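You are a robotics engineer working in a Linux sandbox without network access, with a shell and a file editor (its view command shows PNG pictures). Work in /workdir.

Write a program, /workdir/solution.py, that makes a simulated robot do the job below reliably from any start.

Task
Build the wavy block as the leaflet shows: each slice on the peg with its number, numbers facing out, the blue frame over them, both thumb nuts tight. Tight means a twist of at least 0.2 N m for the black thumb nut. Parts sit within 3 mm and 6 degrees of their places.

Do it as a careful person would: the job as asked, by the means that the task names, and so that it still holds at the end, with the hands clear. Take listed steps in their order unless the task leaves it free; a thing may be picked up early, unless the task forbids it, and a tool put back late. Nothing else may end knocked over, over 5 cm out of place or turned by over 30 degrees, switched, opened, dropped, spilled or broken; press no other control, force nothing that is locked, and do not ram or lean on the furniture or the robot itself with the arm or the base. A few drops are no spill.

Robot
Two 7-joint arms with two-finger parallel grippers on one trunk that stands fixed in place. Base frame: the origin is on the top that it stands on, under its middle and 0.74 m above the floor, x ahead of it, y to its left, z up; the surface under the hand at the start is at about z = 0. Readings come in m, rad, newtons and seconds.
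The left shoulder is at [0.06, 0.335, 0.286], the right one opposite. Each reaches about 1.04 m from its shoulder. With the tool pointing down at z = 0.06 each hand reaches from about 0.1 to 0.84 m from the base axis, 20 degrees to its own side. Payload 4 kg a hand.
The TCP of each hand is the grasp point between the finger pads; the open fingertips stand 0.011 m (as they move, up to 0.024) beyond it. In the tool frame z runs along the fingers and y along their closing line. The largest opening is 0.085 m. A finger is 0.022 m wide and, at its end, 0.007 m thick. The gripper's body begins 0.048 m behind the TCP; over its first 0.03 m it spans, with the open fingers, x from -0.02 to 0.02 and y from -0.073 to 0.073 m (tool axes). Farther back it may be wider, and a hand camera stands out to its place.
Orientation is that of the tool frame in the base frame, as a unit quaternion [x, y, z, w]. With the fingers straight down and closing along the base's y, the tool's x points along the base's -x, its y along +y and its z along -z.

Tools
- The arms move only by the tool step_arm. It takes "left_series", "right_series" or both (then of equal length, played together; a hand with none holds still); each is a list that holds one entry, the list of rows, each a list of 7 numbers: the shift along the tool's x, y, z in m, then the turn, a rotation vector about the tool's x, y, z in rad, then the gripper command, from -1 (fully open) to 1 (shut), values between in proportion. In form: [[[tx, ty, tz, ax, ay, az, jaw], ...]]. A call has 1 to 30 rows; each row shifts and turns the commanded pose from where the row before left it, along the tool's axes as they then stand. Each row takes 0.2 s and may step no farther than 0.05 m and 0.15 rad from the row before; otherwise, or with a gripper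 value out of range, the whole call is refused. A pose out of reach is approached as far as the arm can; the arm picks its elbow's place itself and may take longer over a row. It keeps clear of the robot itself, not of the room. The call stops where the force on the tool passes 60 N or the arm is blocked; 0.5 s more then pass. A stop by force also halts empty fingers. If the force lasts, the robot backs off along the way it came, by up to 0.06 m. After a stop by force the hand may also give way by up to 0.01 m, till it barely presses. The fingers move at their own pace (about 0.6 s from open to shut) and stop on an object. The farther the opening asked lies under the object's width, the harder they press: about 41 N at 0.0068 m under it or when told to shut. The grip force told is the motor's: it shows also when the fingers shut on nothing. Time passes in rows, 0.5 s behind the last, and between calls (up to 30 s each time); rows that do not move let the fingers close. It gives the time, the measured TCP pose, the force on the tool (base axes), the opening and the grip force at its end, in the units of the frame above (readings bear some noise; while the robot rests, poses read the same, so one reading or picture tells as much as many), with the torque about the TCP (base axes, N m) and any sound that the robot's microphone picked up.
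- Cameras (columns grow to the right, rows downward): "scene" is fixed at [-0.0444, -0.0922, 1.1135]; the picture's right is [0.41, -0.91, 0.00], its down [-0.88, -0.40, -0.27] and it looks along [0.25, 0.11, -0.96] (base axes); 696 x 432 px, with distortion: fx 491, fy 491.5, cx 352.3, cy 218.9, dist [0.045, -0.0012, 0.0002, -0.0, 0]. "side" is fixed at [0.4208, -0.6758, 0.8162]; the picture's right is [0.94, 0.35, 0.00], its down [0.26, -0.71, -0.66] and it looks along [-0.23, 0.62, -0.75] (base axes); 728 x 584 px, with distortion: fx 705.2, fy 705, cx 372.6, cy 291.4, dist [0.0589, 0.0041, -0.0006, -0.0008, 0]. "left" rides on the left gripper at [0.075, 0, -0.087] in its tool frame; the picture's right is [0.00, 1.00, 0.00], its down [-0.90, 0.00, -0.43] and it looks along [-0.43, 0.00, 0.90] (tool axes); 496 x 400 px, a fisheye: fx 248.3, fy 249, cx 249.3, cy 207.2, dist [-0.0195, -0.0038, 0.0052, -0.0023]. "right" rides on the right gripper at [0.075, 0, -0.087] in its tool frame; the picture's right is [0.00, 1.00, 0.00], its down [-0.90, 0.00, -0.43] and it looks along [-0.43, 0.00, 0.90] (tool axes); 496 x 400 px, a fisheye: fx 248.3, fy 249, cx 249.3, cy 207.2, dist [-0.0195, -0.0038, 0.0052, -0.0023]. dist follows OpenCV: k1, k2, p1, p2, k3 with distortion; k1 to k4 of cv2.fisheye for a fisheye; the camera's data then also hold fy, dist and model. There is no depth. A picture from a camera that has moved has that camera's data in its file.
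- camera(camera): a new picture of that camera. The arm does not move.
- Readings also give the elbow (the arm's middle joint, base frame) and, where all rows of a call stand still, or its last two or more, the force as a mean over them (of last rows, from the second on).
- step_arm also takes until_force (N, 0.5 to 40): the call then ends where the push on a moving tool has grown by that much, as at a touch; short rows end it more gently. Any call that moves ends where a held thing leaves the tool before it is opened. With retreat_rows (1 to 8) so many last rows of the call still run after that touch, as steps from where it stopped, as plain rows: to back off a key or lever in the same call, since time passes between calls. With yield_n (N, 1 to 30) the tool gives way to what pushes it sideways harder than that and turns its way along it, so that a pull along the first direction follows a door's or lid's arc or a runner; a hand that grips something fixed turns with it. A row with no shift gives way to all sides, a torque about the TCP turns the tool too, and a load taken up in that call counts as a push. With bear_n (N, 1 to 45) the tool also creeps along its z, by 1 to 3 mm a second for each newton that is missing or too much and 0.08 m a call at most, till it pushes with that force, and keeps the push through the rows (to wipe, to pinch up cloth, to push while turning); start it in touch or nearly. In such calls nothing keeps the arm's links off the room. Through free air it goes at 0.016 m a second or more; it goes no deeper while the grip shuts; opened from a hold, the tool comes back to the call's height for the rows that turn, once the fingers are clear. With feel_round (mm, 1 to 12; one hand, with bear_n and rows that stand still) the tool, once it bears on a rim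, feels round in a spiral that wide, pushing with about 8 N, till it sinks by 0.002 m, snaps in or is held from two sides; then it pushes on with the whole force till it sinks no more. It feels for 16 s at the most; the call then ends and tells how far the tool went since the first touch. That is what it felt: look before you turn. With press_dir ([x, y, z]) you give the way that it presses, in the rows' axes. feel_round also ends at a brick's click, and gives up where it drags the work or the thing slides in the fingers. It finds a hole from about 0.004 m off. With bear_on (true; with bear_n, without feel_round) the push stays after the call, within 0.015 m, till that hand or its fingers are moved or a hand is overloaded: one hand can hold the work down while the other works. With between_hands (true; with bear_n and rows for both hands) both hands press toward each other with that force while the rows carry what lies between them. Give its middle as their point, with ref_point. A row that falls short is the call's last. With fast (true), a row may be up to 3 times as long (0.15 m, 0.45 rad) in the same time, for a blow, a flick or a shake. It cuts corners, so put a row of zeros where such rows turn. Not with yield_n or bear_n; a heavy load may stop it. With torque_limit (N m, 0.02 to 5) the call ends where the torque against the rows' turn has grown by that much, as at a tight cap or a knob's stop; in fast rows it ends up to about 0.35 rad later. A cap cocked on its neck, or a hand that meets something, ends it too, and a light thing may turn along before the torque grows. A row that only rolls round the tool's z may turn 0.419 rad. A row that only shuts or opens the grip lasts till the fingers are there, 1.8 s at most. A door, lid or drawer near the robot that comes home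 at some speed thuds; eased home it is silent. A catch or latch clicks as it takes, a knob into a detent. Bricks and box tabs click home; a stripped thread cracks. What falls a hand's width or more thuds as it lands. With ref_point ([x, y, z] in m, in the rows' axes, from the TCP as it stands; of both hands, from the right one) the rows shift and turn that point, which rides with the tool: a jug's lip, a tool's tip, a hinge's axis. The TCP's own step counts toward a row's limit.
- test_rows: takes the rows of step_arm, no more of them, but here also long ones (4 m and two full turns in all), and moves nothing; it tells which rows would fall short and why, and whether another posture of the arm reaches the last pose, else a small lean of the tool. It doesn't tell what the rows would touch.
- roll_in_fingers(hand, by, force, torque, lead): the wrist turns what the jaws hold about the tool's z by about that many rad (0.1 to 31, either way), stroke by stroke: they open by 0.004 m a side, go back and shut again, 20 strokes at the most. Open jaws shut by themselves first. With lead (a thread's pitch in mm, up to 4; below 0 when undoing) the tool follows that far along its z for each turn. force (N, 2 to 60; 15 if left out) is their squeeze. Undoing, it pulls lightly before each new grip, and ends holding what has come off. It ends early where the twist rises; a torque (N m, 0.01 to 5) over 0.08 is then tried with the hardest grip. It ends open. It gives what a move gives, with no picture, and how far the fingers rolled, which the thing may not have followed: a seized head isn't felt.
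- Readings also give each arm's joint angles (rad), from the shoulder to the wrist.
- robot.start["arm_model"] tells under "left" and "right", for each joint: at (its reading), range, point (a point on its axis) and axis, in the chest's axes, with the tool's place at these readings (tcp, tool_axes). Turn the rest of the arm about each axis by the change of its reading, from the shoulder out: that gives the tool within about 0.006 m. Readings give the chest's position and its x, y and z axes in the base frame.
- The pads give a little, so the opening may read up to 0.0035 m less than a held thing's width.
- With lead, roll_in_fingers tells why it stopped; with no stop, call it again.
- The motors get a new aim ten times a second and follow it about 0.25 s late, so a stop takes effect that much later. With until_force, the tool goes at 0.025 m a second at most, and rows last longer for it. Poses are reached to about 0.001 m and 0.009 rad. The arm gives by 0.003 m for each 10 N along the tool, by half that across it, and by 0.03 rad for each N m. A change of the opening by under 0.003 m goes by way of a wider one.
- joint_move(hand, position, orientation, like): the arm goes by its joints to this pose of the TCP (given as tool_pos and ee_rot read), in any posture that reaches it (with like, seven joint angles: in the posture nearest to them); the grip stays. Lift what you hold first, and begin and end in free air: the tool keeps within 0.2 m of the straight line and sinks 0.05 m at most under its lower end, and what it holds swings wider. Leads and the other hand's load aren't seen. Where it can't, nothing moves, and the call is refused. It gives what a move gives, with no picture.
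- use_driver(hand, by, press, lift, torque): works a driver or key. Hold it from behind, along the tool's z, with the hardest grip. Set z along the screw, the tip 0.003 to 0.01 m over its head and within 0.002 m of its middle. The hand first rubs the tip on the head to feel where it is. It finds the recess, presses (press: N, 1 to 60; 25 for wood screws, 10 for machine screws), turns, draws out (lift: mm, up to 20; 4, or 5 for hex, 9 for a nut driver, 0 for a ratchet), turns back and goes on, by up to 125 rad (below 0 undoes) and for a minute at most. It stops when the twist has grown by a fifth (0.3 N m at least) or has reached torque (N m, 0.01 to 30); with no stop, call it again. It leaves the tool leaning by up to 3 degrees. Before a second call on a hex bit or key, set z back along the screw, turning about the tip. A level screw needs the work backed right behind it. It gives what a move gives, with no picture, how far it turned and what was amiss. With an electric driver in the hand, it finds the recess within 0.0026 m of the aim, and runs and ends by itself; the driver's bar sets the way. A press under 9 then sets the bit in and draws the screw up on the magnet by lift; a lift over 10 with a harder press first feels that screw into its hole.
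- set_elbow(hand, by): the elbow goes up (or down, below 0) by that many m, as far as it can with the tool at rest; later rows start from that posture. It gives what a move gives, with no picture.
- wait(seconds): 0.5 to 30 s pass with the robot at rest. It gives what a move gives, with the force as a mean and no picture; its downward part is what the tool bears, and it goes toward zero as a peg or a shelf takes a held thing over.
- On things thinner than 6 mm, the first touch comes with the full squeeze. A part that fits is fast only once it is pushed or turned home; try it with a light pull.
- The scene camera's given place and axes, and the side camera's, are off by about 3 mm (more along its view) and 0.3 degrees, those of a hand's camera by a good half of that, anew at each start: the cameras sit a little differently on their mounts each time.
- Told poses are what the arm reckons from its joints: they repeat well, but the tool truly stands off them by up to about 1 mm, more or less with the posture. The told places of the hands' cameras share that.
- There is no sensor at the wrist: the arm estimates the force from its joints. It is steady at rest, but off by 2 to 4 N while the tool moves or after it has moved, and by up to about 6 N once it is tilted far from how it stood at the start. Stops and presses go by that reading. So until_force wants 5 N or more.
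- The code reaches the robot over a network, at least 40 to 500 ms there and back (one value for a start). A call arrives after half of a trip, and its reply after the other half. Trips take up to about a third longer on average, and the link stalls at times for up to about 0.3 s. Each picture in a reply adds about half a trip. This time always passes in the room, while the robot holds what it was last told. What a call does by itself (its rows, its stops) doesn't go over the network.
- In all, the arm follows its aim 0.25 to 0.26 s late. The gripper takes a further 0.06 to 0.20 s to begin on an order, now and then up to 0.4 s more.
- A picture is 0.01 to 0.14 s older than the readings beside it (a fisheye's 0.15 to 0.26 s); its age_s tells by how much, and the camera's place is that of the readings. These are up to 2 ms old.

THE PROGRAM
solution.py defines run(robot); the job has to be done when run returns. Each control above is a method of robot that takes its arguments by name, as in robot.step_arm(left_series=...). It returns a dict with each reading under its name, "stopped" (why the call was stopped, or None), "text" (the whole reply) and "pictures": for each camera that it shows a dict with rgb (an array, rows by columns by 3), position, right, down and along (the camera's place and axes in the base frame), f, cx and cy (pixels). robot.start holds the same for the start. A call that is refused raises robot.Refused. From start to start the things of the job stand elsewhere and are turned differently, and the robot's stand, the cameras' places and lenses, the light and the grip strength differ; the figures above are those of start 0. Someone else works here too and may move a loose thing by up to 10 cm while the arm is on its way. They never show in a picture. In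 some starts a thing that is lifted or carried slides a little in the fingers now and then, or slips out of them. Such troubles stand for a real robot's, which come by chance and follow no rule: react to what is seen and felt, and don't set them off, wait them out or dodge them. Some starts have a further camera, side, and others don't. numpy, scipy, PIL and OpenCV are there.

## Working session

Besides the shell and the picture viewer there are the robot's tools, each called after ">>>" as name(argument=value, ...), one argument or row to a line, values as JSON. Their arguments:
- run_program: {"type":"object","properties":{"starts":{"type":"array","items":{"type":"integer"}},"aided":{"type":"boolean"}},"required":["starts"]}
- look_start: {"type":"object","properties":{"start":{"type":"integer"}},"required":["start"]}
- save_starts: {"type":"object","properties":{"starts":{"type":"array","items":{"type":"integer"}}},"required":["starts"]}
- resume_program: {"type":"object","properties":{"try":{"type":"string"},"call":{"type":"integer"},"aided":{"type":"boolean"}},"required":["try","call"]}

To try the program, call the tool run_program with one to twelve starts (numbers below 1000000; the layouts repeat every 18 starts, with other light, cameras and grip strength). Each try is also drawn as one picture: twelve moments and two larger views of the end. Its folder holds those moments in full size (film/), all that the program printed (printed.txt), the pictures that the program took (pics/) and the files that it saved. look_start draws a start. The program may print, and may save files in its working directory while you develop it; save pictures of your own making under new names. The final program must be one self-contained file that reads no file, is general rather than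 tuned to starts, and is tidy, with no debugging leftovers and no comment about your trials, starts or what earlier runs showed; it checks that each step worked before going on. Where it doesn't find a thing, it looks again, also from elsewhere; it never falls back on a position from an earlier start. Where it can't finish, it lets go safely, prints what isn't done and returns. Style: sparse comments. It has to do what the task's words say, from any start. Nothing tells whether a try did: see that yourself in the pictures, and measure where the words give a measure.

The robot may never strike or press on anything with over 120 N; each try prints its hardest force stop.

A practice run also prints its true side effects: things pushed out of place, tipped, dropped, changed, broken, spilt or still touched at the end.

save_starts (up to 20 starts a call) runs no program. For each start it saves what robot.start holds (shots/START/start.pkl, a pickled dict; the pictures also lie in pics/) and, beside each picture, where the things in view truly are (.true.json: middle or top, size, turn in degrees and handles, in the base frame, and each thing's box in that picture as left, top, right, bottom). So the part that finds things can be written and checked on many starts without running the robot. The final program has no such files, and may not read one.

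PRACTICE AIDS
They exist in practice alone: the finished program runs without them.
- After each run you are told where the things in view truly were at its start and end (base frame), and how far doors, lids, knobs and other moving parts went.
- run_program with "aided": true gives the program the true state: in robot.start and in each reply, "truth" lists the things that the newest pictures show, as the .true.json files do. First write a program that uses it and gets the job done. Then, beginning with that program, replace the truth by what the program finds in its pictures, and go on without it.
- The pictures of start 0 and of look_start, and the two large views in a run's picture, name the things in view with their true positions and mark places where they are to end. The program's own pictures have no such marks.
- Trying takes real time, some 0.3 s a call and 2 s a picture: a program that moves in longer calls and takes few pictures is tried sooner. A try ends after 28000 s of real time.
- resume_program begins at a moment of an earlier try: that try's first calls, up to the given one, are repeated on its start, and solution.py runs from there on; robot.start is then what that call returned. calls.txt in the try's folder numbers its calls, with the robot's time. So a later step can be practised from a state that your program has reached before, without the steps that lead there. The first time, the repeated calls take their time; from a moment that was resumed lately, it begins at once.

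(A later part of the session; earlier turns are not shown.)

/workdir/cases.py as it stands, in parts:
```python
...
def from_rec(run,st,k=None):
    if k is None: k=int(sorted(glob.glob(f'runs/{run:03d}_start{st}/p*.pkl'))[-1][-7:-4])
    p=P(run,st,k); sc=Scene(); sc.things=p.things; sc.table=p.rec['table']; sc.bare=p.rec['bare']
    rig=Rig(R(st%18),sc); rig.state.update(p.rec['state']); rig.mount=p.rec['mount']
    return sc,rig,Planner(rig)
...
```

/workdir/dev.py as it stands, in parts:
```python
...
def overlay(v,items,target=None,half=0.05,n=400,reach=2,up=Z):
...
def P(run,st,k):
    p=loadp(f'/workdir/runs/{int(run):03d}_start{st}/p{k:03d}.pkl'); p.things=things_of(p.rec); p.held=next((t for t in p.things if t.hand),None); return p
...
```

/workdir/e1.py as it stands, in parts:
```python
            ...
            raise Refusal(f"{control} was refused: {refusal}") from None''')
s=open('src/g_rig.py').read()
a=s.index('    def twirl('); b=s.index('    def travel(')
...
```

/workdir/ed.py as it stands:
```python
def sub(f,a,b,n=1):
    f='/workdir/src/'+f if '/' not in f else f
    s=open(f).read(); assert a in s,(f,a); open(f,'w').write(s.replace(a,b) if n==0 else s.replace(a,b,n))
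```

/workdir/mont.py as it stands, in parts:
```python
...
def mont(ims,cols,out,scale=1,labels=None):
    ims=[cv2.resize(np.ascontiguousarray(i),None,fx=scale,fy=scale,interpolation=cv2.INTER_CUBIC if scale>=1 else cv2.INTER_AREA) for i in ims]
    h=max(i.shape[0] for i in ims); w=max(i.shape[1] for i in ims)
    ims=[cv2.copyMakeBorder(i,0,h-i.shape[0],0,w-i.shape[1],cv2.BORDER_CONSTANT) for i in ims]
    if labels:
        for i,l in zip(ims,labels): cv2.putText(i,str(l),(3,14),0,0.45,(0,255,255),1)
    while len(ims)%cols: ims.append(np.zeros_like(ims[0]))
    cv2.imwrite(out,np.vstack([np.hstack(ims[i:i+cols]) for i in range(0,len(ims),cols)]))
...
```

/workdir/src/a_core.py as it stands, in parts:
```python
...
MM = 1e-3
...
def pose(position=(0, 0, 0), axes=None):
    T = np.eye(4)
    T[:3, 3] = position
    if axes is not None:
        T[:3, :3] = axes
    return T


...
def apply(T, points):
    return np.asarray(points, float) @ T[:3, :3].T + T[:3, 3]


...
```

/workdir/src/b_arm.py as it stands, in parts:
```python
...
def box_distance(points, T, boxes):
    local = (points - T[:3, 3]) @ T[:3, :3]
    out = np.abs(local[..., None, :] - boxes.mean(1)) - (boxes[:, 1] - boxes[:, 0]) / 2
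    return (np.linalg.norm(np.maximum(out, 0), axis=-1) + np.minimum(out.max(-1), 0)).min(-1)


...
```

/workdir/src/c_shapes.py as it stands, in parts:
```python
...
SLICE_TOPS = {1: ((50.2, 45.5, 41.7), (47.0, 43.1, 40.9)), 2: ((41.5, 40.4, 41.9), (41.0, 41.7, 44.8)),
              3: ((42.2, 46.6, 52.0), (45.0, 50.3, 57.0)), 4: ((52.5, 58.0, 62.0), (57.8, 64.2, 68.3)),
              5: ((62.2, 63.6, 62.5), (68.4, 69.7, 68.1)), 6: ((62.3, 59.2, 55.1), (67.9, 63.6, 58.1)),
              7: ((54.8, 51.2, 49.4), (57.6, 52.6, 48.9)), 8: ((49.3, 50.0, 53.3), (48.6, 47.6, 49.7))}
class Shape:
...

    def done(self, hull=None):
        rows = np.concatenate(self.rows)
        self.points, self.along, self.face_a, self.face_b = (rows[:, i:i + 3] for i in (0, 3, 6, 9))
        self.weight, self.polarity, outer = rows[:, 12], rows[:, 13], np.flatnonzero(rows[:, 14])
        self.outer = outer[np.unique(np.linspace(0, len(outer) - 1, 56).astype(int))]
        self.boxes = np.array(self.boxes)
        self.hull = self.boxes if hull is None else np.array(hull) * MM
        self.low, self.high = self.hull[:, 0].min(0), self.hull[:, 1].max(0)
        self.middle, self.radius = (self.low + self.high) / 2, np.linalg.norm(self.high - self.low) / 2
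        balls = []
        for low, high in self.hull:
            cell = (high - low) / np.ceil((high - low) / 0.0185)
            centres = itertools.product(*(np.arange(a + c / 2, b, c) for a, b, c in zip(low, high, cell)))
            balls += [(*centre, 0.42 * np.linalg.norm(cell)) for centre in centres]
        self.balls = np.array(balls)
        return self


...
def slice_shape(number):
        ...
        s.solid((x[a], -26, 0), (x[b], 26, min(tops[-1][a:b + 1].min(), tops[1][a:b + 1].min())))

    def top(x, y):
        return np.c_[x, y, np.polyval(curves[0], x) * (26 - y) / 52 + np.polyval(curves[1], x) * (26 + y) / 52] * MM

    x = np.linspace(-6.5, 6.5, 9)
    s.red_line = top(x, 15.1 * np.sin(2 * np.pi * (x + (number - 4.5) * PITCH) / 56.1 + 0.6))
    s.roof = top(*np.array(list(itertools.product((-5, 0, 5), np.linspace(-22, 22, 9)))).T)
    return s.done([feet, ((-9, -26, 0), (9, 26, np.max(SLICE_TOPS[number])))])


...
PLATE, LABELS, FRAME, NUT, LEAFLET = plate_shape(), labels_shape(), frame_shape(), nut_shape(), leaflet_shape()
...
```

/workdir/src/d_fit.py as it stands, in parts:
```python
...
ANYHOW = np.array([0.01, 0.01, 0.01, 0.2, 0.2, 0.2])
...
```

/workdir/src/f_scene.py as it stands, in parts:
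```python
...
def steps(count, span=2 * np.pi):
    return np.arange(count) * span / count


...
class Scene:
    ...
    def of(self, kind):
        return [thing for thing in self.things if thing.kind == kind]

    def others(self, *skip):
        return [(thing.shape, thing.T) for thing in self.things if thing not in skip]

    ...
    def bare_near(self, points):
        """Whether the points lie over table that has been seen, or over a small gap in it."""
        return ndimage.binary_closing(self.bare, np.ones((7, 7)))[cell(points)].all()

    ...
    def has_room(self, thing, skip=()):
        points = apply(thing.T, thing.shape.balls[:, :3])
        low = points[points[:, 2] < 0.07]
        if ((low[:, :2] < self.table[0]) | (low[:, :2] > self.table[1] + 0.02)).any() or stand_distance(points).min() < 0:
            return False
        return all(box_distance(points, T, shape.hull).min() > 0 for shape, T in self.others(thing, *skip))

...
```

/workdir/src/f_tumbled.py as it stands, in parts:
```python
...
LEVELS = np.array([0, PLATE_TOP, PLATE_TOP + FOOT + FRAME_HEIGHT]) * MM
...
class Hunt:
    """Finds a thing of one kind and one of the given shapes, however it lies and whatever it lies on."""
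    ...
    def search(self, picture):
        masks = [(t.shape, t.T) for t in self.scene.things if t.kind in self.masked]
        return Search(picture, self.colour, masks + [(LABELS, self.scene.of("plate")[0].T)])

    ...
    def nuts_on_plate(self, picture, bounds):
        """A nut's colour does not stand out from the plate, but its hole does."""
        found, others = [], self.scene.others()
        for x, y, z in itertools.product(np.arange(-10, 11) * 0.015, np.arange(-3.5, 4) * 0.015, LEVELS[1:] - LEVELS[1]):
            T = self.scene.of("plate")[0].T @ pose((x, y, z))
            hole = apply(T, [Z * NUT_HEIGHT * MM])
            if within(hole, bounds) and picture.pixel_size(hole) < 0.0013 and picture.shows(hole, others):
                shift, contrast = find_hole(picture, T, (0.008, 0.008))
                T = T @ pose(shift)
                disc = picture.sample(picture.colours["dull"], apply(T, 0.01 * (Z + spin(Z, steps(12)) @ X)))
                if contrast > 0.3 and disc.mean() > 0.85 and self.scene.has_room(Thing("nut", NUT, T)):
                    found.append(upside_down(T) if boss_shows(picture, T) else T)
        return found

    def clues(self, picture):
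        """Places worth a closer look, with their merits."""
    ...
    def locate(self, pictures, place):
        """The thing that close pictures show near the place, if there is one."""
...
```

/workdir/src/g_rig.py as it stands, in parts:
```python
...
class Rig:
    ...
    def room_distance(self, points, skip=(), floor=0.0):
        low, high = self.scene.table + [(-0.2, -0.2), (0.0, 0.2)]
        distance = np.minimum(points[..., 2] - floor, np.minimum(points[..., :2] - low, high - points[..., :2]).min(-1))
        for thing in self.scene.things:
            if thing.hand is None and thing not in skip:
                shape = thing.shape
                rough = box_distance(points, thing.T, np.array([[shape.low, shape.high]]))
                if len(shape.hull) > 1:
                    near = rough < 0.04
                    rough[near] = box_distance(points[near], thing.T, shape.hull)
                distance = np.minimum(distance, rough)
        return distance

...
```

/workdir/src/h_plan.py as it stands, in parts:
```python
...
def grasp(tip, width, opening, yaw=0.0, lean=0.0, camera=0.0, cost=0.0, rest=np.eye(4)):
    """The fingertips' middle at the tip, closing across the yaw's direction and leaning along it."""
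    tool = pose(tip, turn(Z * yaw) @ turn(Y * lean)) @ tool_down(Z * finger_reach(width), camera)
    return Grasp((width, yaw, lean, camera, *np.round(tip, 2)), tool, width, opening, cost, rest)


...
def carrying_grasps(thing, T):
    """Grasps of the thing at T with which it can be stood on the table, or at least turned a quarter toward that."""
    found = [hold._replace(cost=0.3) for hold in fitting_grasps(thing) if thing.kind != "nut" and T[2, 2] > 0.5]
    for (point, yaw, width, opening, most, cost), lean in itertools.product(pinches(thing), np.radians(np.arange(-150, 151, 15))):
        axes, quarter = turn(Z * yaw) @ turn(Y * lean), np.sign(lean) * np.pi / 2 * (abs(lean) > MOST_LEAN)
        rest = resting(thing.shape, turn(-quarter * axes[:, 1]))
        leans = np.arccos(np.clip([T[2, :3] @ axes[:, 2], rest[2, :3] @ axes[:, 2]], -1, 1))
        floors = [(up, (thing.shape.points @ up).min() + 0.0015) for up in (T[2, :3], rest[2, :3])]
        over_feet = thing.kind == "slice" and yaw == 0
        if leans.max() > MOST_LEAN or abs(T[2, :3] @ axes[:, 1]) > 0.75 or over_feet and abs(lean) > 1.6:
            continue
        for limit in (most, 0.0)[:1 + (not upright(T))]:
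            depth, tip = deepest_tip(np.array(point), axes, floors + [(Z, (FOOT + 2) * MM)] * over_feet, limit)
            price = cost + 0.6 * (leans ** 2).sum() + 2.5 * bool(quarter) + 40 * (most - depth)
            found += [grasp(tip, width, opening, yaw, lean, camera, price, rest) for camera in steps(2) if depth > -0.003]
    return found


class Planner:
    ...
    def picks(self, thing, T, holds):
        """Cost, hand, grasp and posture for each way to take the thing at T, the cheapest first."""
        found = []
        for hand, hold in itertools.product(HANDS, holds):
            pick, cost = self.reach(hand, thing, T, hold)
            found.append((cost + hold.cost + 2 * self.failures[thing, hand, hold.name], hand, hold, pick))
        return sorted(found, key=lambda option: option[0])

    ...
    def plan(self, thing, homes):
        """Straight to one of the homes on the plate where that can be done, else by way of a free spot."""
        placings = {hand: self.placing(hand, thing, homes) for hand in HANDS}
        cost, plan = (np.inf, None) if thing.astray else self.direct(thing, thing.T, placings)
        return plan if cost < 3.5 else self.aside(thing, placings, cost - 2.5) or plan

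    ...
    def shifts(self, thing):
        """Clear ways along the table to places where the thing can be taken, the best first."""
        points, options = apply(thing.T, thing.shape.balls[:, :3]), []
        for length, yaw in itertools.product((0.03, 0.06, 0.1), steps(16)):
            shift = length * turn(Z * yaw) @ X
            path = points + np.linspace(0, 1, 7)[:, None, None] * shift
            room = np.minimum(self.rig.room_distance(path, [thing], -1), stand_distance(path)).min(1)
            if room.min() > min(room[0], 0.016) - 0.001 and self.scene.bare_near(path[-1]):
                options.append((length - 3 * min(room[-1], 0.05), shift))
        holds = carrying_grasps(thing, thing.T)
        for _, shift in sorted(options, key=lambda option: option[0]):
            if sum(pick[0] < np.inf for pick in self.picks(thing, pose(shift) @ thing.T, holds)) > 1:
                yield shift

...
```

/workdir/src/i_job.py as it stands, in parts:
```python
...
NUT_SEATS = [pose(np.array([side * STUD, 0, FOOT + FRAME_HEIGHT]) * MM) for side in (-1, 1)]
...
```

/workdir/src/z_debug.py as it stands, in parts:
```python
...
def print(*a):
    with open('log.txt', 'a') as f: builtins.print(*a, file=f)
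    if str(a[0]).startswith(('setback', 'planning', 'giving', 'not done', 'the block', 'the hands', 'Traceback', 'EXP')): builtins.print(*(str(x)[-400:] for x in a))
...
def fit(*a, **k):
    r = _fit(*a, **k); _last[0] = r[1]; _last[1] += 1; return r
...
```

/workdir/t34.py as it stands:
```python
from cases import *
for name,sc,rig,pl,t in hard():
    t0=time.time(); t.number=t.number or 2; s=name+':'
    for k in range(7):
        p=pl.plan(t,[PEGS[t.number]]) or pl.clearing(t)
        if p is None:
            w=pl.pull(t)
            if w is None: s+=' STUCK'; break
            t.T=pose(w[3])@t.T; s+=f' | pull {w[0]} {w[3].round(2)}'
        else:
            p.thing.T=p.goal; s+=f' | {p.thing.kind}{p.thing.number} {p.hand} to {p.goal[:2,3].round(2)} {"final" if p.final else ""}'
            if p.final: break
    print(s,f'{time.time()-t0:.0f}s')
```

```bash
cd /workdir; grep -vE "^     (grip|plate|error)|picture p" runs/017_start5/log.txt | cut -c1-190 | head -120
```

```text
EXP record /workdir/runs/013_start5/p043.pkl
EXP resumed at 103 253.0 256.8
NO PLAN
PULL slice2(0.124,0.039,49 LYING) right tilt 0 shift [0.03 0.   0.  ]
   #104 259.7 step_arm right  p=[0.0947, 0.0356, 0.1495] F=[-0.6, 0.0, -1.1] w=0.0 q7=2.667  
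   #105 260.9 joint_move right  p=[0.1187, 0.0453, 0.1371] F=[-1.3, 0.7, -1.2] w=0.0 q7=2.724  
   #106 262.0 joint_move right  p=[0.1048, 0.0503, 0.1127] F=[1.7, 0.0, -0.2] w=0.0 q7=2.693  
   #107 265.1 step_arm right {'until_force': 8} p=[0.1047, 0.0499, 0.0542] F=[0.8, 0.3, -0.1] w=0.0 q7=2.663  
   #108 267.6 step_arm right {'until_force': 6} p=[0.1052, 0.0508, 0.0418] F=[-0.4, 1.0, -1.2] w=0.0 q7=2.655 stopped in row 9 (right hand): TOUCH's line, as far along as the tool got 
   #109 268.6 step_arm right  p=[0.1052, 0.0508, 0.0418] F=[-0.3, 0.6, 1.0] w=0.0 q7=2.655  
   #110 270.5 step_arm right {'until_force': 20} p=[0.1348, 0.0508, 0.042] F=[-1.2, 0.1, 1.7] w=0.0 q7=2.712  
   #111 271.9 step_arm right  p=[0.1347, 0.05, 0.1111] F=[0.5, 2.1, -3.9] w=0.0 q7=2.742  
   #112 273.4 step_arm right  p=[0.1347, 0.0501, 0.1107] F=[0.0, 2.3, -3.3] w=0.0853 q7=2.742  
   #113 275.2 joint_move right  p=[0.1346, 0.0506, 0.2004] F=[-0.5, 3.2, -1.8] w=0.0853 q7=2.789  
     clues [(0.8, [0.13, 0.05]), (0.64, [0.128, 0.049]), (0.62, [0.137, 0.059]), (0.61, [0.145, 0.046])]
   #115 277.9 joint_move right  p=[0.1196, 0.0321, 0.1498] F=[-1.3, 2.5, -0.9] w=0.0853 q7=2.74  
   #117 283.3 joint_move right  p=[0.1105, 0.0562, 0.1498] F=[0.0, 1.9, -1.3] w=0.0853 q7=1.384  
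   #119 288.6 joint_move right  p=[0.1331, 0.069, 0.1497] F=[-1.7, 0.9, -0.9] w=0.0853 q7=0.01  
LOCATED [0.1297 0.0495 0.0126] ('slice(0.150,0.039,-22 LYING)', array([0.1308, 0.0508, 0.0086]), 'tilt', np.float64(90.0))
NO PLAN
PULL slice2(0.150,0.039,-22 LYING) right tilt 0 shift [0.0115 0.0277 0.    ]
   #122 297.1 step_arm right  p=[0.1331, 0.0691, 0.1498] F=[-2.2, 1.5, -1.2] w=0.0 q7=0.01  
   #123 299.0 joint_move right  p=[0.1304, 0.0506, 0.1124] F=[-1.2, 2.4, -1.0] w=0.0 q7=-0.346  
   #124 302.1 step_arm right {'until_force': 8} p=[0.1309, 0.0508, 0.0547] F=[0.5, 3.4, 0.1] w=0.0 q7=-0.349  
   #125 304.7 step_arm right {'until_force': 6} p=[0.1309, 0.0509, 0.0419] F=[1.9, 2.8, -0.9] w=0.0 q7=-0.351 stopped in row 9 (right hand): TOUCH's line, as far along as the tool got 
   #126 305.7 step_arm right  p=[0.131, 0.0511, 0.0419] F=[2.3, 2.4, 1.3] w=0.0 q7=-0.351  
   #127 307.8 step_arm right {'until_force': 20} p=[0.1417, 0.0782, 0.0418] F=[-3.1, 1.6, 1.8] w=0.0 q7=-0.337  
   #128 309.2 step_arm right  p=[0.1421, 0.0784, 0.1112] F=[-0.8, 1.7, -2.5] w=0.0 q7=-0.339  
   #129 311.0 step_arm right  p=[0.1421, 0.0786, 0.1107] F=[-0.3, 2.5, -1.7] w=0.0853 q7=-0.339  
   #130 312.7 joint_move right  p=[0.1421, 0.078, 0.2004] F=[-0.8, 1.6, -3.3] w=0.0853 q7=-0.337  
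     clues [(0.8, [0.14, 0.074]), (0.77, [0.429, -0.522]), (0.69, [0.413, -0.521]), (0.68, [0.45, -0.524]), (0.62, [0.146, 0.082])]
   #132 316.4 joint_move right  p=[0.1548, 0.0869, 0.1497] F=[-0.2, 2.6, -0.4] w=0.0853 q7=-0.644  
   #134 321.6 joint_move right  p=[0.1298, 0.0911, 0.1495] F=[1.6, 2.5, -2.4] w=0.0853 q7=0.665  
   #136 330.6 joint_move right  p=[0.1547, 0.0617, 0.1498] F=[1.5, 2.1, -1.5] w=0.0853 q7=-2.026  
LOCATED [0.1398 0.0739 0.0083] ('slice(0.159,0.062,-135 LYING)', array([0.1403, 0.0737, 0.0085]), 'tilt', np.float64(90.0))
PLAN slice2(0.159,0.062,-135 LYING) right [0.052  0.     0.5236 0.     0.     0.     0.02  ] final=False goal=[0.14   0.0406] q=[ 2.2913  1.2123  0.9     1.3723  0.0158  1.4606 -2.1185] -> [
   #139 340.9 joint_move left  p=[0.3454, 0.688, 0.3468] F=[-0.5, 1.0, -0.9] w=0.0853 q7=-2.405  
   #140 342.1 step_arm right  p=[0.1547, 0.0617, 0.1497] F=[1.0, 2.9, -1.6] w=0.0744 q7=-2.026  
setback: no free way for the right hand
PLAN slice2(0.159,0.062,-135 LYING) right [0.052  0.     1.5708 0.     0.     0.     0.02  ] final=False goal=[0.14   0.0406] q=[ 1.3717  0.4834  0.      1.9047  0.0018  0.7517 -1.9345] -> [
   #141 346.1 joint_move right  p=[0.14, 0.073, 0.1195] F=[2.5, 0.1, 1.2] w=0.0744 q7=-1.929  
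     follow slice2(0.159,0.062,-162 LYING) moved [-0.4 0.2 0.5 | 0.0 -0.1 0.0] there=True doubt=0.60 support 0.83
   #143 348.3 step_arm right  p=[0.1405, 0.0741, 0.0401] F=[-1.7, 2.5, 0.8] w=0.0744 q7=-1.922  
     follow slice2(0.158,0.062,174 LYING) moved [0.0 -0.3 0.5 | -0.1 -0.1 0.0] there=True doubt=0.60 support 0.85
   #145 349.9 step_arm right {'until_force': 10} p=[0.1402, 0.074, 0.0289] F=[-1.7, 0.2, 0.3] w=0.0744 q7=-1.922  
     follow slice2(0.158,0.062,166 LYING) moved [-0.2 -0.1 0.2 | -0.1 -0.1 0.0] there=True doubt=0.60 support 0.81
   #147 352.2 step_arm right  p=[0.14, 0.0737, 0.0292] F=[-1.1, 0.8, -2.1] w=0.0521 q7=-1.925  
   #148 356.5 step_arm right {'until_force': 15} p=[0.1399, 0.0735, 0.1192] F=[0.2, 1.4, -2.9] w=0.0521 q7=-1.925  
   #149 359.5 joint_move right  p=[0.1398, 0.0632, 0.1202] F=[1.5, 1.2, -3.3] w=0.0521 q7=-2.651  
   #151 361.8 step_arm right  p=[0.1398, 0.0627, 0.0453] F=[-1.3, 1.4, -3.1] w=0.0521 q7=-2.583  
   #153 363.2 step_arm right  p=[0.1399, 0.063, 0.0386] F=[-0.6, 1.3, -0.4] w=0.0521 q7=-2.576  
   #154 365.1 step_arm right {'until_force': 6} p=[0.14, 0.0638, 0.0293] F=[2.2, 1.1, -1.0] w=0.0521 q7=-2.56 stopped in row 4 (right hand): TOUCH's line, as far along as the tool got 
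   #155 366.2 step_arm right  p=[0.1393, 0.0628, 0.0296] F=[2.1, 1.7, -1.8] w=0.066 q7=-2.56  
   #156 367.6 step_arm right  p=[0.1396, 0.063, 0.1197] F=[-0.9, 3.1, -3.3] w=0.066 q7=-2.656  
PLAN slice2(0.140,0.041,-90 LYING) right [0.052  0.     1.5708 0.     0.     0.     0.02  ] final=False goal=[0.14   0.0406] q=[ 1.6928  0.4862  0.45    1.9491 -0.2961  0.7706 -2.6445] -> [ 
   #157 379.1 step_arm right  p=[0.1396, 0.0629, 0.1192] F=[-0.5, 2.7, -3.7] w=0.0741 q7=-2.656  
   #158 380.2 joint_move right  p=[0.1401, 0.063, 0.1204] F=[-0.8, 3.4, -1.6] w=0.0741 q7=-2.648  
     follow slice2(0.139,0.040,75 LYING) moved [-0.5 -0.7 -0.7 | -0.5 -0.0 0.0] there=True doubt=0.60 support 0.78
   #160 382.2 step_arm right  p=[0.1391, 0.0618, 0.0405] F=[-0.3, 2.1, -0.6] w=0.0741 q7=-2.555  
     follow slice2(0.139,0.041,-76 LYING) moved [-0.6 0.2 0.6 | -0.0 0.2 0.0] there=True doubt=0.60 support 0.77
   #162 383.9 step_arm right {'until_force': 10} p=[0.1394, 0.0624, 0.0293] F=[1.4, 4.2, -0.8] w=0.0741 q7=-2.541  
     follow slice2(0.139,0.041,-72 LYING) moved [-0.1 -0.2 0.4 | 0.0 0.0 0.0] there=True doubt=0.60 support 0.82
   #164 386.1 step_arm right  p=[0.1394, 0.0626, 0.0296] F=[-0.5, 5.2, -0.5] w=0.0521 q7=-2.543  
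   #165 390.5 step_arm right {'until_force': 15} p=[0.1399, 0.062, 0.1199] F=[0.6, 0.3, -3.3] w=0.0521 q7=-2.649  
   #166 391.5 joint_move right  p=[0.1398, 0.0619, 0.1204] F=[-0.6, 1.7, -3.2] w=0.0521 q7=-2.642  
   #168 394.0 step_arm right  p=[0.1398, 0.0618, 0.0446] F=[-1.8, 0.9, -1.1] w=0.0521 q7=-2.536  
   #170 395.4 step_arm right  p=[0.1397, 0.0626, 0.0387] F=[-1.5, 1.5, -1.2] w=0.0521 q7=-2.548  
   #171 397.3 step_arm right {'until_force': 6} p=[0.1395, 0.0631, 0.0297] F=[0.0, 2.0, 0.5] w=0.0521 q7=-2.536 stopped in row 5 (right hand): TOUCH's line, as far along as the tool got 
   #172 398.5 step_arm right  p=[0.1395, 0.0632, 0.0297] F=[0.2, 2.0, -0.3] w=0.066 q7=-2.536  
   #173 400.1 step_arm right  p=[0.1394, 0.0628, 0.1202] F=[-0.5, -0.5, -2.4] w=0.066 q7=-2.642  
PLAN slice2(0.140,0.041,-90 LYING) right [0.052  0.     1.0472 3.1416 0.     0.     0.02  ] final=False goal=[0.14   0.0406] q=[1.4263 0.8269 0.     1.3745 0.0725 1.4596 0.1173] -> [ 0.7889 
   #174 408.3 step_arm right  p=[0.1396, 0.063, 0.1195] F=[-1.0, -0.6, -1.8] w=0.0741 q7=-2.642  
   #175 414.3 joint_move right  p=[0.1657, 0.0456, 0.1771] F=[-0.5, 2.1, -0.9] w=0.0741 q7=-0.895  
   #176 418.1 joint_move right  p=[0.1404, 0.0727, 0.1167] F=[1.5, 3.6, -0.8] w=0.0741 q7=0.103  
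     follow slice2(0.140,0.040,-92 LYING) moved [-0.8 -0.2 -1.0 | 0.0 0.3 -0.0] there=True doubt=0.60 support 0.78
   #178 421.1 step_arm right  p=[0.1397, 0.0719, 0.0427] F=[-0.6, 2.7, 0.3] w=0.0741 q7=0.089  
     follow slice2(0.140,0.038,-111 LYING) moved [0.4 0.3 -1.6 | -0.1 -0.0 -0.1] there=True doubt=0.60 support 0.80
   #180 422.9 step_arm right {'until_force': 10} p=[0.1402, 0.0701, 0.0268] F=[0.3, 1.1, 0.3] w=0.0741 q7=0.086  
     follow slice2(0.140,0.038,-103 LYING) moved [-0.2 -0.6 0.3 | -0.1 0.1 0.0] there=True doubt=0.60 support 0.79
   #182 425.2 step_arm right  p=[0.1401, 0.0707, 0.0273] F=[0.5, 2.1, 1.8] w=0.0521 q7=0.082  
   #183 429.5 step_arm right {'until_force': 15} p=[0.1401, 0.0707, 0.1172] F=[-1.4, 1.5, -3.9] w=0.0521 q7=0.103  
   #184 434.5 joint_move right  p=[0.1589, 0.0554, 0.1454] F=[-2.2, 3.6, 0.3] w=0.0521 q7=1.499  
   #185 439.0 joint_move right  p=[0.1582, 0.0405, 0.123] F=[-2.1, 2.6, -2.1] w=0.0521 q7=2.71  
   #187 441.4 step_arm right  p=[0.1582, 0.041, 0.0482] F=[-0.7, 1.5, 1.1] w=0.0521 q7=2.786  
   #189 442.8 step_arm right  p=[0.1582, 0.0407, 0.0408] F=[-2.5, 1.5, -0.9] w=0.0521 q7=2.796  
   #190 444.6 step_arm right {'until_force': 6} p=[0.1582, 0.041, 0.0316] F=[-0.2, 2.8, 4.1] w=0.0521 q7=2.798 stopped in row 4 (right hand): TOUCH's line, as far along as the tool got 
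   #191 445.7 step_arm right  p=[0.1582, 0.041, 0.0315] F=[0.1, 3.0, 3.3] w=0.066 q7=2.8  
   #192 447.3 step_arm right  p=[0.1582, 0.0404, 0.1214] F=[0.2, 3.0, 0.3] w=0.066 q7=2.709  
PLAN slice2(0.140,0.041,0) left [0.052 0.    0.    0.    0.    0.    0.02 ] final=True goal=[0.2903 0.1076] q=[ 1.2812  0.2771  0.      2.229   0.      0.6356 -1.2812] -> [ 0.7755  0.2909  0
   #193 450.1 joint_move right  p=[0.4966, -0.1939, 0.3469] F=[-0.7, 1.9, -2.6] w=0.066 q7=2.717  
   #194 451.3 step_arm left  p=[0.3454, 0.6876, 0.3469] F=[0.7, -1.3, 0.1] w=0.0744 q7=-2.405  
   #195 454.9 joint_move left  p=[0.4569, 0.2528, 0.2236] F=[0.6, -0.7, 0.7] w=0.0744 q7=-1.85  
   #196 458.6 joint_move left  p=[0.1446, 0.0407, 0.1279] F=[0.5, 0.0, -0.5] w=0.0744 q7=-1.292  
     follow slice2(0.140,0.040,0) moved [0.4 -0.3 -0.3 | 0.0 0.1 0.3] there=True doubt=-0.89 support 0.33
   #198 460.9 step_arm left  p=[0.1458, 0.0406, 0.0679] F=[-1.4, -1.0, 2.0] w=0.0744 q7=-1.292  
     follow slice2(0.140,0.040,0) moved [-0.7 -0.5 -0.6 | 0.1 0.2 -0.1] there=True doubt=-0.89 support 0.73
   #200 463.3 step_arm left {'until_force': 10} p=[0.1449, 0.0404, 0.0367] F=[-1.1, -1.2, -0.9] w=0.0744 q7=-1.293  
     follow slice2(0.140,0.040,0) moved [0.3 -0.2 0.1 | 0.0 -0.1 0.1] there=True doubt=-0.89 support 0.79
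   #202 465.4 step_arm left  p=[0.1448, 0.0396, 0.0373] F=[1.3, -0.4, -0.3] w=0.0521 q7=-1.293  
   #203 466.7 step_arm left  p=[0.1445, 0.0401, 0.1272] F=[-0.9, 0.4, 0.7] w=0.0521 q7=-1.281  
   #204 473.6 joint_move left  p=[0.2893, 0.1027, 0.1396] F=[0.4, -0.5, 1.2] w=0.0521 q7=0.778  
   #206 475.0 step_arm left  p=[0.2905, 0.0967, 0.1296] F=[-0.3, -0.7, 0.4] w=0.0521 q7=0.749  
   #207 478.4 step_arm left {'until_force': 10} p=[0.2912, 0.0975, 0.0632] F=[-1.5, -1.7, -0.6] w=0.0521 q7=0.731  
   #209 479.9 step_arm left  p=[0.2904, 0.1014, 0.0609] F=[-1.1, -0.8, -0.9] w=0.0521 q7=0.737  
   #211 481.5 step_arm left  p=[0.2898, 0.1003, 0.0618] F=[-0.7, -0.8, 0.7] w=0.0521 q7=0.719  
   #212 483.3 step_arm left {'until_force': 9} p=[0.2901, 0.1013, 0.0494] F=[-0.7, 1.3, 6.3] w=0.0521 q7=0.721  
   #214 485.2 step_arm left  p=[0.2901, 0.1013, 0.0494] F=[-0.2, 0.3, 1.2] w=0.066 q7=0.721  
   #215 487.0 step_arm left  p=[0.29, 0.1017, 0.1377] F=[-0.1, -0.8, 0.0] w=0.066 q7=0.738  
SEATED slice2(0.290,0.106,-90) support 0.75
not done: ['slice 3', 'slice 4', 'slice 5', 'slice 6', 'slice 7', 'slice 8', 'the frame', 'a thumb nut', 'a thumb nut']
```

```bash
cd /workdir; python3 - <<'E'
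from ed import sub
sub('src/h_plan.py','2.5 * bool(quarter)','5 * bool(quarter)')
sub('src/h_plan.py','''            if sum(pick[0] < np.inf for pick in self.picks(thing, pose(shift) @ thing.T, holds)) > 1:
''','''            if all(self.picks(thing, pose(part * shift) @ thing.T, holds)[0][0] < np.inf for part in (1, 0.7)):
''')
sub('src/h_plan.py','(0.03, 0.06, 0.1), steps(16)','(0.04, 0.07, 0.11), steps(16)')
sub('src/f_scene.py','box_distance(points, T, shape.hull).min() > 0 for shape','box_distance(points, T, shape.boxes).min() > 0 for shape')
sub('src/f_tumbled.py','''        found, others = [], self.scene.others()
        for x, y, z in itertools.product(np.arange(-10, 11) * 0.015, np.arange(-3.5, 4) * 0.015, LEVELS[1:] - LEVELS[1]):
            T = self.scene.of("plate")[0].T @ pose((x, y, z))
            hole''','''        found, others = [], self.scene.others()
        grid = itertools.product(np.arange(-10, 11) * 0.015, np.arange(-3.5, 4) * 0.015, LEVELS[1:] - LEVELS[1])
        roofs = [apply(t.T, t.shape.roof[::2]) for t in self.scene.of("slice") if t.home is not None]
        for T in map(pose, np.concatenate([apply(self.scene.of("plate")[0].T, list(grid)), *roofs])):
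            hole''')
sub('src/f_tumbled.py',"does not stand out from the plate, but its hole does","does not stand out from the plate and what is on it, but its hole does")
E
cat > t36.py <<'E'
from dev import *
import re
def cases(run,st):
    L=[l for l in open(f'runs/{run:03d}_start{st}/log.txt') if 'hole [' not in l]
    ks=[]
    for l in L:
        m=re.search(r'picture p(\d+) (left|right)',l)
        if m: ks.append(int(m[1]))
        if 'clues' in l or 'scene' in l or 'PLAN' in l: ks=[]
        if l.startswith('LOCATED'):
            place=np.array(list(map(float,re.search(r'\[(.*?)\]',l)[1].split())))
            yield place,ks,l.strip(); ks=[]
if __name__=='__main__':
  ims=[];lab=[]
  for st in (0,3,8):
    for place,ks,l in cases(13,st):
        if "'nut" not in l: continue
        ps=[P(13,st,k) for k in ks]; sc=Scene(); sc.things=ps[-1].things; sc.table=ps[-1].rec['table']; sc.bare=ps[-1].rec['bare']
        r=Hunt(sc,'nut',[NUT]).locate(ps,place)
        print(st,ks,l[:110])
        if r:
            print('     ',[round(fit(NUT,r.T,[p],ANYHOW*1e-3,(1.5,),sc.others())[1],2) for p in ps], 'bare',sc.bare_near(r.middle),sc.table.ravel())
            for p in ps[:2]: ims.append(overlay(p,[(NUT,r.T)],r.middle,0.05,220)); lab.append(f'{st} {p.name}')
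  ps=[P(13,0,k) for k in (184,186,187)]; sc=Scene(); sc.things=[t for t in ps[-1].things if not t.astray]; sc.table=ps[-1].rec['table']; sc.bare=ps[-1].rec['bare']
  h=Hunt(sc,'nut',[NUT])
  for p in ps: print([(round(m,2),c.round(3)) for m,c in h.clues(p) if abs(c[1]-0.01)<0.05])
  r=h.locate(ps,np.array([0.288,0.011,0.07])); print(r and (r.middle,r.T[2,2]))
  if r:
    for p in ps[:2]: ims.append(overlay(p,[(NUT,r.T)],r.middle,0.05,220)); lab.append(f'top {p.name}')
  mont(ims,6,'v/a.png',1,lab)
E
python3 t36.py | sed 's/np.float64//g'
```

```text
0 [179] LOCATED [0.7199 0.3943 0.0142] ('nut(0.749,0.412,-179 LYING)', array([0.7428, 0.4117, 0.0155]), 'tilt', np.flo
      [(0.53)] bare False [-0.0571 -0.5356  0.7363  0.6564]
0 [219] LOCATED [0.7253 0.3657 0.017 ] ('nut(0.753,0.349,-180 LYING)', array([0.7461, 0.3489, 0.0108]), 'tilt', np.flo
      [(0.52)] bare False [-0.0571 -0.5356  0.7363  0.6564]
3 [193] LOCATED [ 0.6682 -0.1379  0.0121] ('nut(0.668,-0.131,174 LYING)', array([ 0.6753, -0.1317,  0.0134]), 'tilt', 
      [(0.51)] bare True [-0.0486 -0.5348  0.7381  0.6552]
3 [403] LOCATED [ 0.6689 -0.1337  0.0117] ('nut(0.668,-0.133,175 LYING)', array([ 0.6754, -0.1332,  0.0128]), 'tilt', 
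      [(0.49)] bare True [-0.0491 -0.5409  0.7391  0.6553]
3 [437] LOCATED [ 0.6703 -0.1384  0.0078] ('nut(0.667,-0.133,174 LYING)', array([ 0.6745, -0.1334,  0.0145]), 'tilt', 
      [(0.54)] bare True [-0.0491 -0.5409  0.7392  0.6553]
8 [161, 162, 163] LOCATED [0.2792 0.1003 0.0108] ('nut(0.279,0.102,-0)', array([0.2793, 0.1018, 0.0081]), 'tilt', (0.0
      [(0.72), (0.75), (0.67)] bare True [-0.1487 -0.5278  0.6352  0.6529]
8 [172] LOCATED [0.5672 0.1797 0.0097] ('nut(0.570,0.177,90 LYING)', array([0.57  , 0.184 , 0.0176]), 'tilt', np.float
      [(0.5)] bare True [-0.1487 -0.5278  0.6352  0.6529]
8 [189, 190, 191] LOCATED [0.3648 0.1416 0.0007] ('nut(0.372,0.153,-132 LYING)', array([0.3673, 0.1474, 0.0131]), 'tilt', np.flo
      [(0.67), (0.65), (0.53)] bare True [-0.1487 -0.5316  0.6411  0.6529]
[((0.87), array([0.29 , 0.007, 0.069])), ((0.76), array([0.29 , 0.007, 0.072])), ((0.76), array([0.29 , 0.007, 0.072])), ((0.68), array([0.29 , 0.007, 0.07 ])), ((0.77), array([0.29 , 0.007, 0.07 ]))]
[((0.89), array([0.289, 0.008, 0.072])), ((0.89), array([0.289, 0.008, 0.072])), ((0.9), array([0.289, 0.009, 0.07 ])), ((0.89), array([0.289, 0.009, 0.07 ]))]
[]
(array([0.2896, 0.0096, 0.0739]), (-0.9588649798497747))
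```

View /workdir/v/a.png

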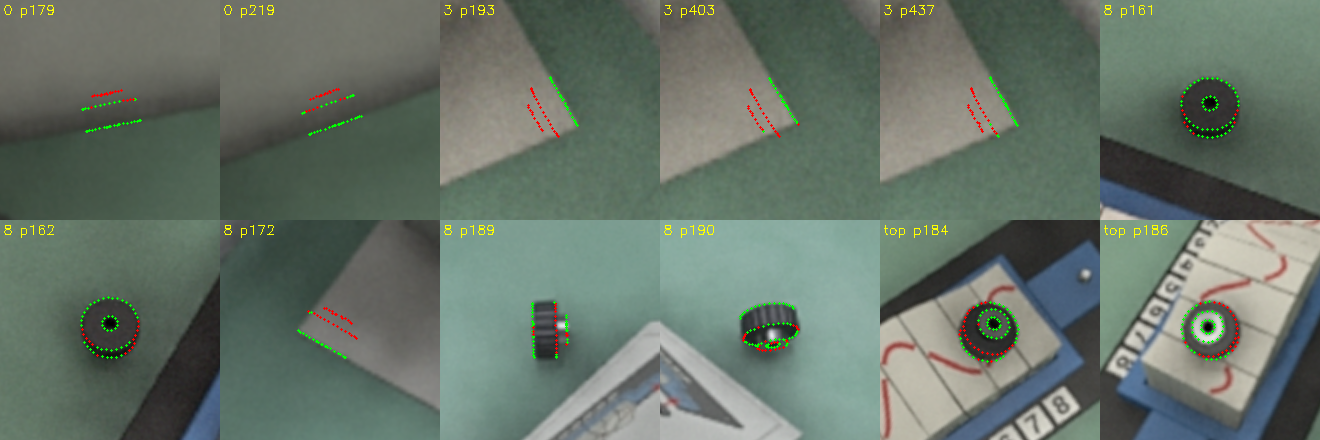

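```bash
cd /workdir; cat > t37.py <<'E'
from cases import *
sc,rig,pl=from_rec(13,0,187); sc.things=[t for t in sc.things if not t.astray]
ps=[P(13,0,k) for k in (184,186,187)]
t=Hunt(sc,'nut',[NUT]).locate(ps,np.array([0.288,0.011,0.07])); sc.things.append(t)
pk=pl.picks(t,t.T,carrying_grasps(t,t.T)); print(len(pk),sum(p[0]<np.inf for p in pk))
s=''
for k in range(5):
    p=pl.plan(t,NUT_SEATS)
    if p is None: s+=' none'; break
    s+=f' | {p.hand} {np.array(p.grasp.name).round(2)} to {p.goal[:3,3].round(2)} {"final" if p.final else ""}'; t.T=p.goal
    if p.final: break
print(s)
E
python3 t37.py; python3 t34.py
```

```text
272 0
 noneTraceback (most recent call last):
  File "/workdir/t34.py", line 5, in <module>
    p=pl.plan(t,[PEGS[t.number]]) or pl.clearing(t)
                                     ~~~~~~~~~~~^^^
  File "/workdir/src/h_plan.py", line 190, in clearing
    raise Trouble(f"neither hand can get at the {thing.kind}")
dev.Trouble: neither hand can get at the slice
```

```bash
cd /workdir; python3 - <<'E'
from ed import sub
sub('src/c_shapes.py','''    def done(self, hull=None):
        rows''','''    def done(self, hull=None, skin=None):
        """The hull's few boxes cover the part roughly, the skin's closely."""
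        rows''')
sub('src/c_shapes.py','''        self.low, self.high = self.hull''','''        self.skin = self.hull if skin is None else np.array(skin) * MM
        self.low, self.high = self.hull''')
sub('src/c_shapes.py','''    return s.done([feet, ((-9, -26, 0), (9, 26, np.max(SLICE_TOPS[number])))])''','''    columns = [((a, b, 0), (a + 3, b + 13, top(a + np.array([0, 0, 3, 3]), b + np.array([0, 13, 0, 13]))[:, 2].max() / MM))
               for a, b in itertools.product(range(-9, 9, 3), range(-26, 26, 13))]
    return s.done([feet, ((-9, -26, 0), (9, 26, np.max(SLICE_TOPS[number])))], [feet, *columns])''')
sub('src/g_rig.py','''                if len(shape.hull) > 1:
                    near = rough < 0.04
                    rough[near] = box_distance(points[near], thing.T, shape.hull)
''','''                for reach, boxes in ((0.04, shape.hull), (0.012, shape.skin)):
                    near = rough < reach
                    if near.any():
                        rough[near] = box_distance(points[near], thing.T, boxes)
''')
E
sed -i 's/        p=pl.plan(t,\[PEGS\[t.number\]\]) or pl.clearing(t)/        p=pl.plan(t,[PEGS[t.number]]); w=None if p else pl.pull(t); p=p or (None if w else pl.clearing(t))/; /w=pl.pull(t)$/d' t34.py; python3 t37.py; python3 t34.py
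```

```text
272 12
 | left [ 0.03  0.52 -2.62  0.    0.    0.    0.01] to [ 0.35 -0.18  0.01]  | right [ 0.03  0.52 -0.79  0.    0.    0.    0.01] to [ 0.35 -0.18  0.  ]  | left [0.03 1.05 0.   0.   0.   0.   0.  ] to [ 0.29 -0.05  0.03] final
13_1: | pull left [-0.04  0.    0.  ] | slice2 left to [0.29 0.11]  | slice2 left to [ 0.29 -0.1 ] final 2s
13_4: | pull right [-0.03 -0.03  0.  ] | slice2 right to [0.14 0.04]  | slice2 right to [ 0.14 -0.05]  | slice2 left to [0.29 0.11] final 8s
13_5: | pull right [0.04 0.   0.  ] | slice2 right to [0.14 0.04]  | slice2 right to [0.17 0.04]  | slice2 left to [0.29 0.11] final 3s
12_2: | pull left [ 0.03 -0.06  0.  ] | slice4 left to [ 0.35 -0.23]  | slice4 right to [ 0.35 -0.23]  | slice4 right to [0.29 0.07] final 9s
12_3: | pull left [0.04 0.02 0.  ] | slice3 left to [0.14 0.1 ]  | slice3 right to [0.29 0.09] final 3s
12_7: | frameNone left to [0.2  0.62]  | slice3 left to [0.53 0.38]  | slice3 left to [0.29 0.19] final 5s
```

```bash
cd /workdir; ls; wc -l src/*.py; cat build.sh; ls runs | tail -20
```

```text
ba1.pkl
ba1.py
ba2.pkl
ba2.py
build.sh
cases.py
dev.py
drops.py
e1.py
e2.py
ed.py
exp1.py
exp2.py
exp3.py
exp3m.py
exp4.py
exp5.py
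exp6.py
exp_lib.py
exp_resume.py
ident.pkl
lib0.py
located.pkl
mont.py
o1.txt
o2.txt
old
pics
runs
shots
solution.py
src
src_bak1
src_bak2
src_bak3
src_bak4
st1.py
start0
t1.py
t10.py
t11.py
t12.py
t13.py
t13.txt
t14.py
t15.py
t16.py
t17.py
t18.py
t19.py
t2.py
t20.py
t21.py
t22.py
t23.py
t24.py
t25.py
t26.py
t27.py
t28.py
t29.py
t3.py
t30.py
t31.py
t32.py
t33.py
t34.py
t35.py
t36.py
t37.py
t4.py
t5.py
t6.py
t7.py
t8.py
t9.py
v
   152 src/a_core.py
   133 src/b_arm.py
   170 src/c_shapes.py
   205 src/d_fit.py
   116 src/e_find.py
   216 src/f_scene.py
   113 src/f_tumbled.py
   284 src/g_rig.py
   220 src/h_plan.py
   452 src/i_job.py
    91 src/z_debug.py
  2152 total
#!/bin/bash
# build.sh [final] | build.sh dev | build.sh exp file
cd /workdir
python3 - "$@" <<'PY'
import sys,glob
a=sys.argv[1:]
fs=sorted(glob.glob('src/[a-y]_*.py'))
if a[0] in('dev','exp'): fs+=['src/z_debug.py']
if a[0]=='exp': fs+=a[1:]
open('solution.py','w').write('\n\n'.join(open(f).read().rstrip('\n')+'\n' for f in fs))
PY
python3 -c "exec(open('solution.py').read())" && wc -l solution.py
011_start26
011_start27
011_start28
011_start29
012_start0
012_start11
012_start2
012_start3
012_start6
012_start7
013_start0
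013_start1
013_start3
013_start4
013_start5
013_start8
014_start1
015_start1
016_start1
017_start5
```

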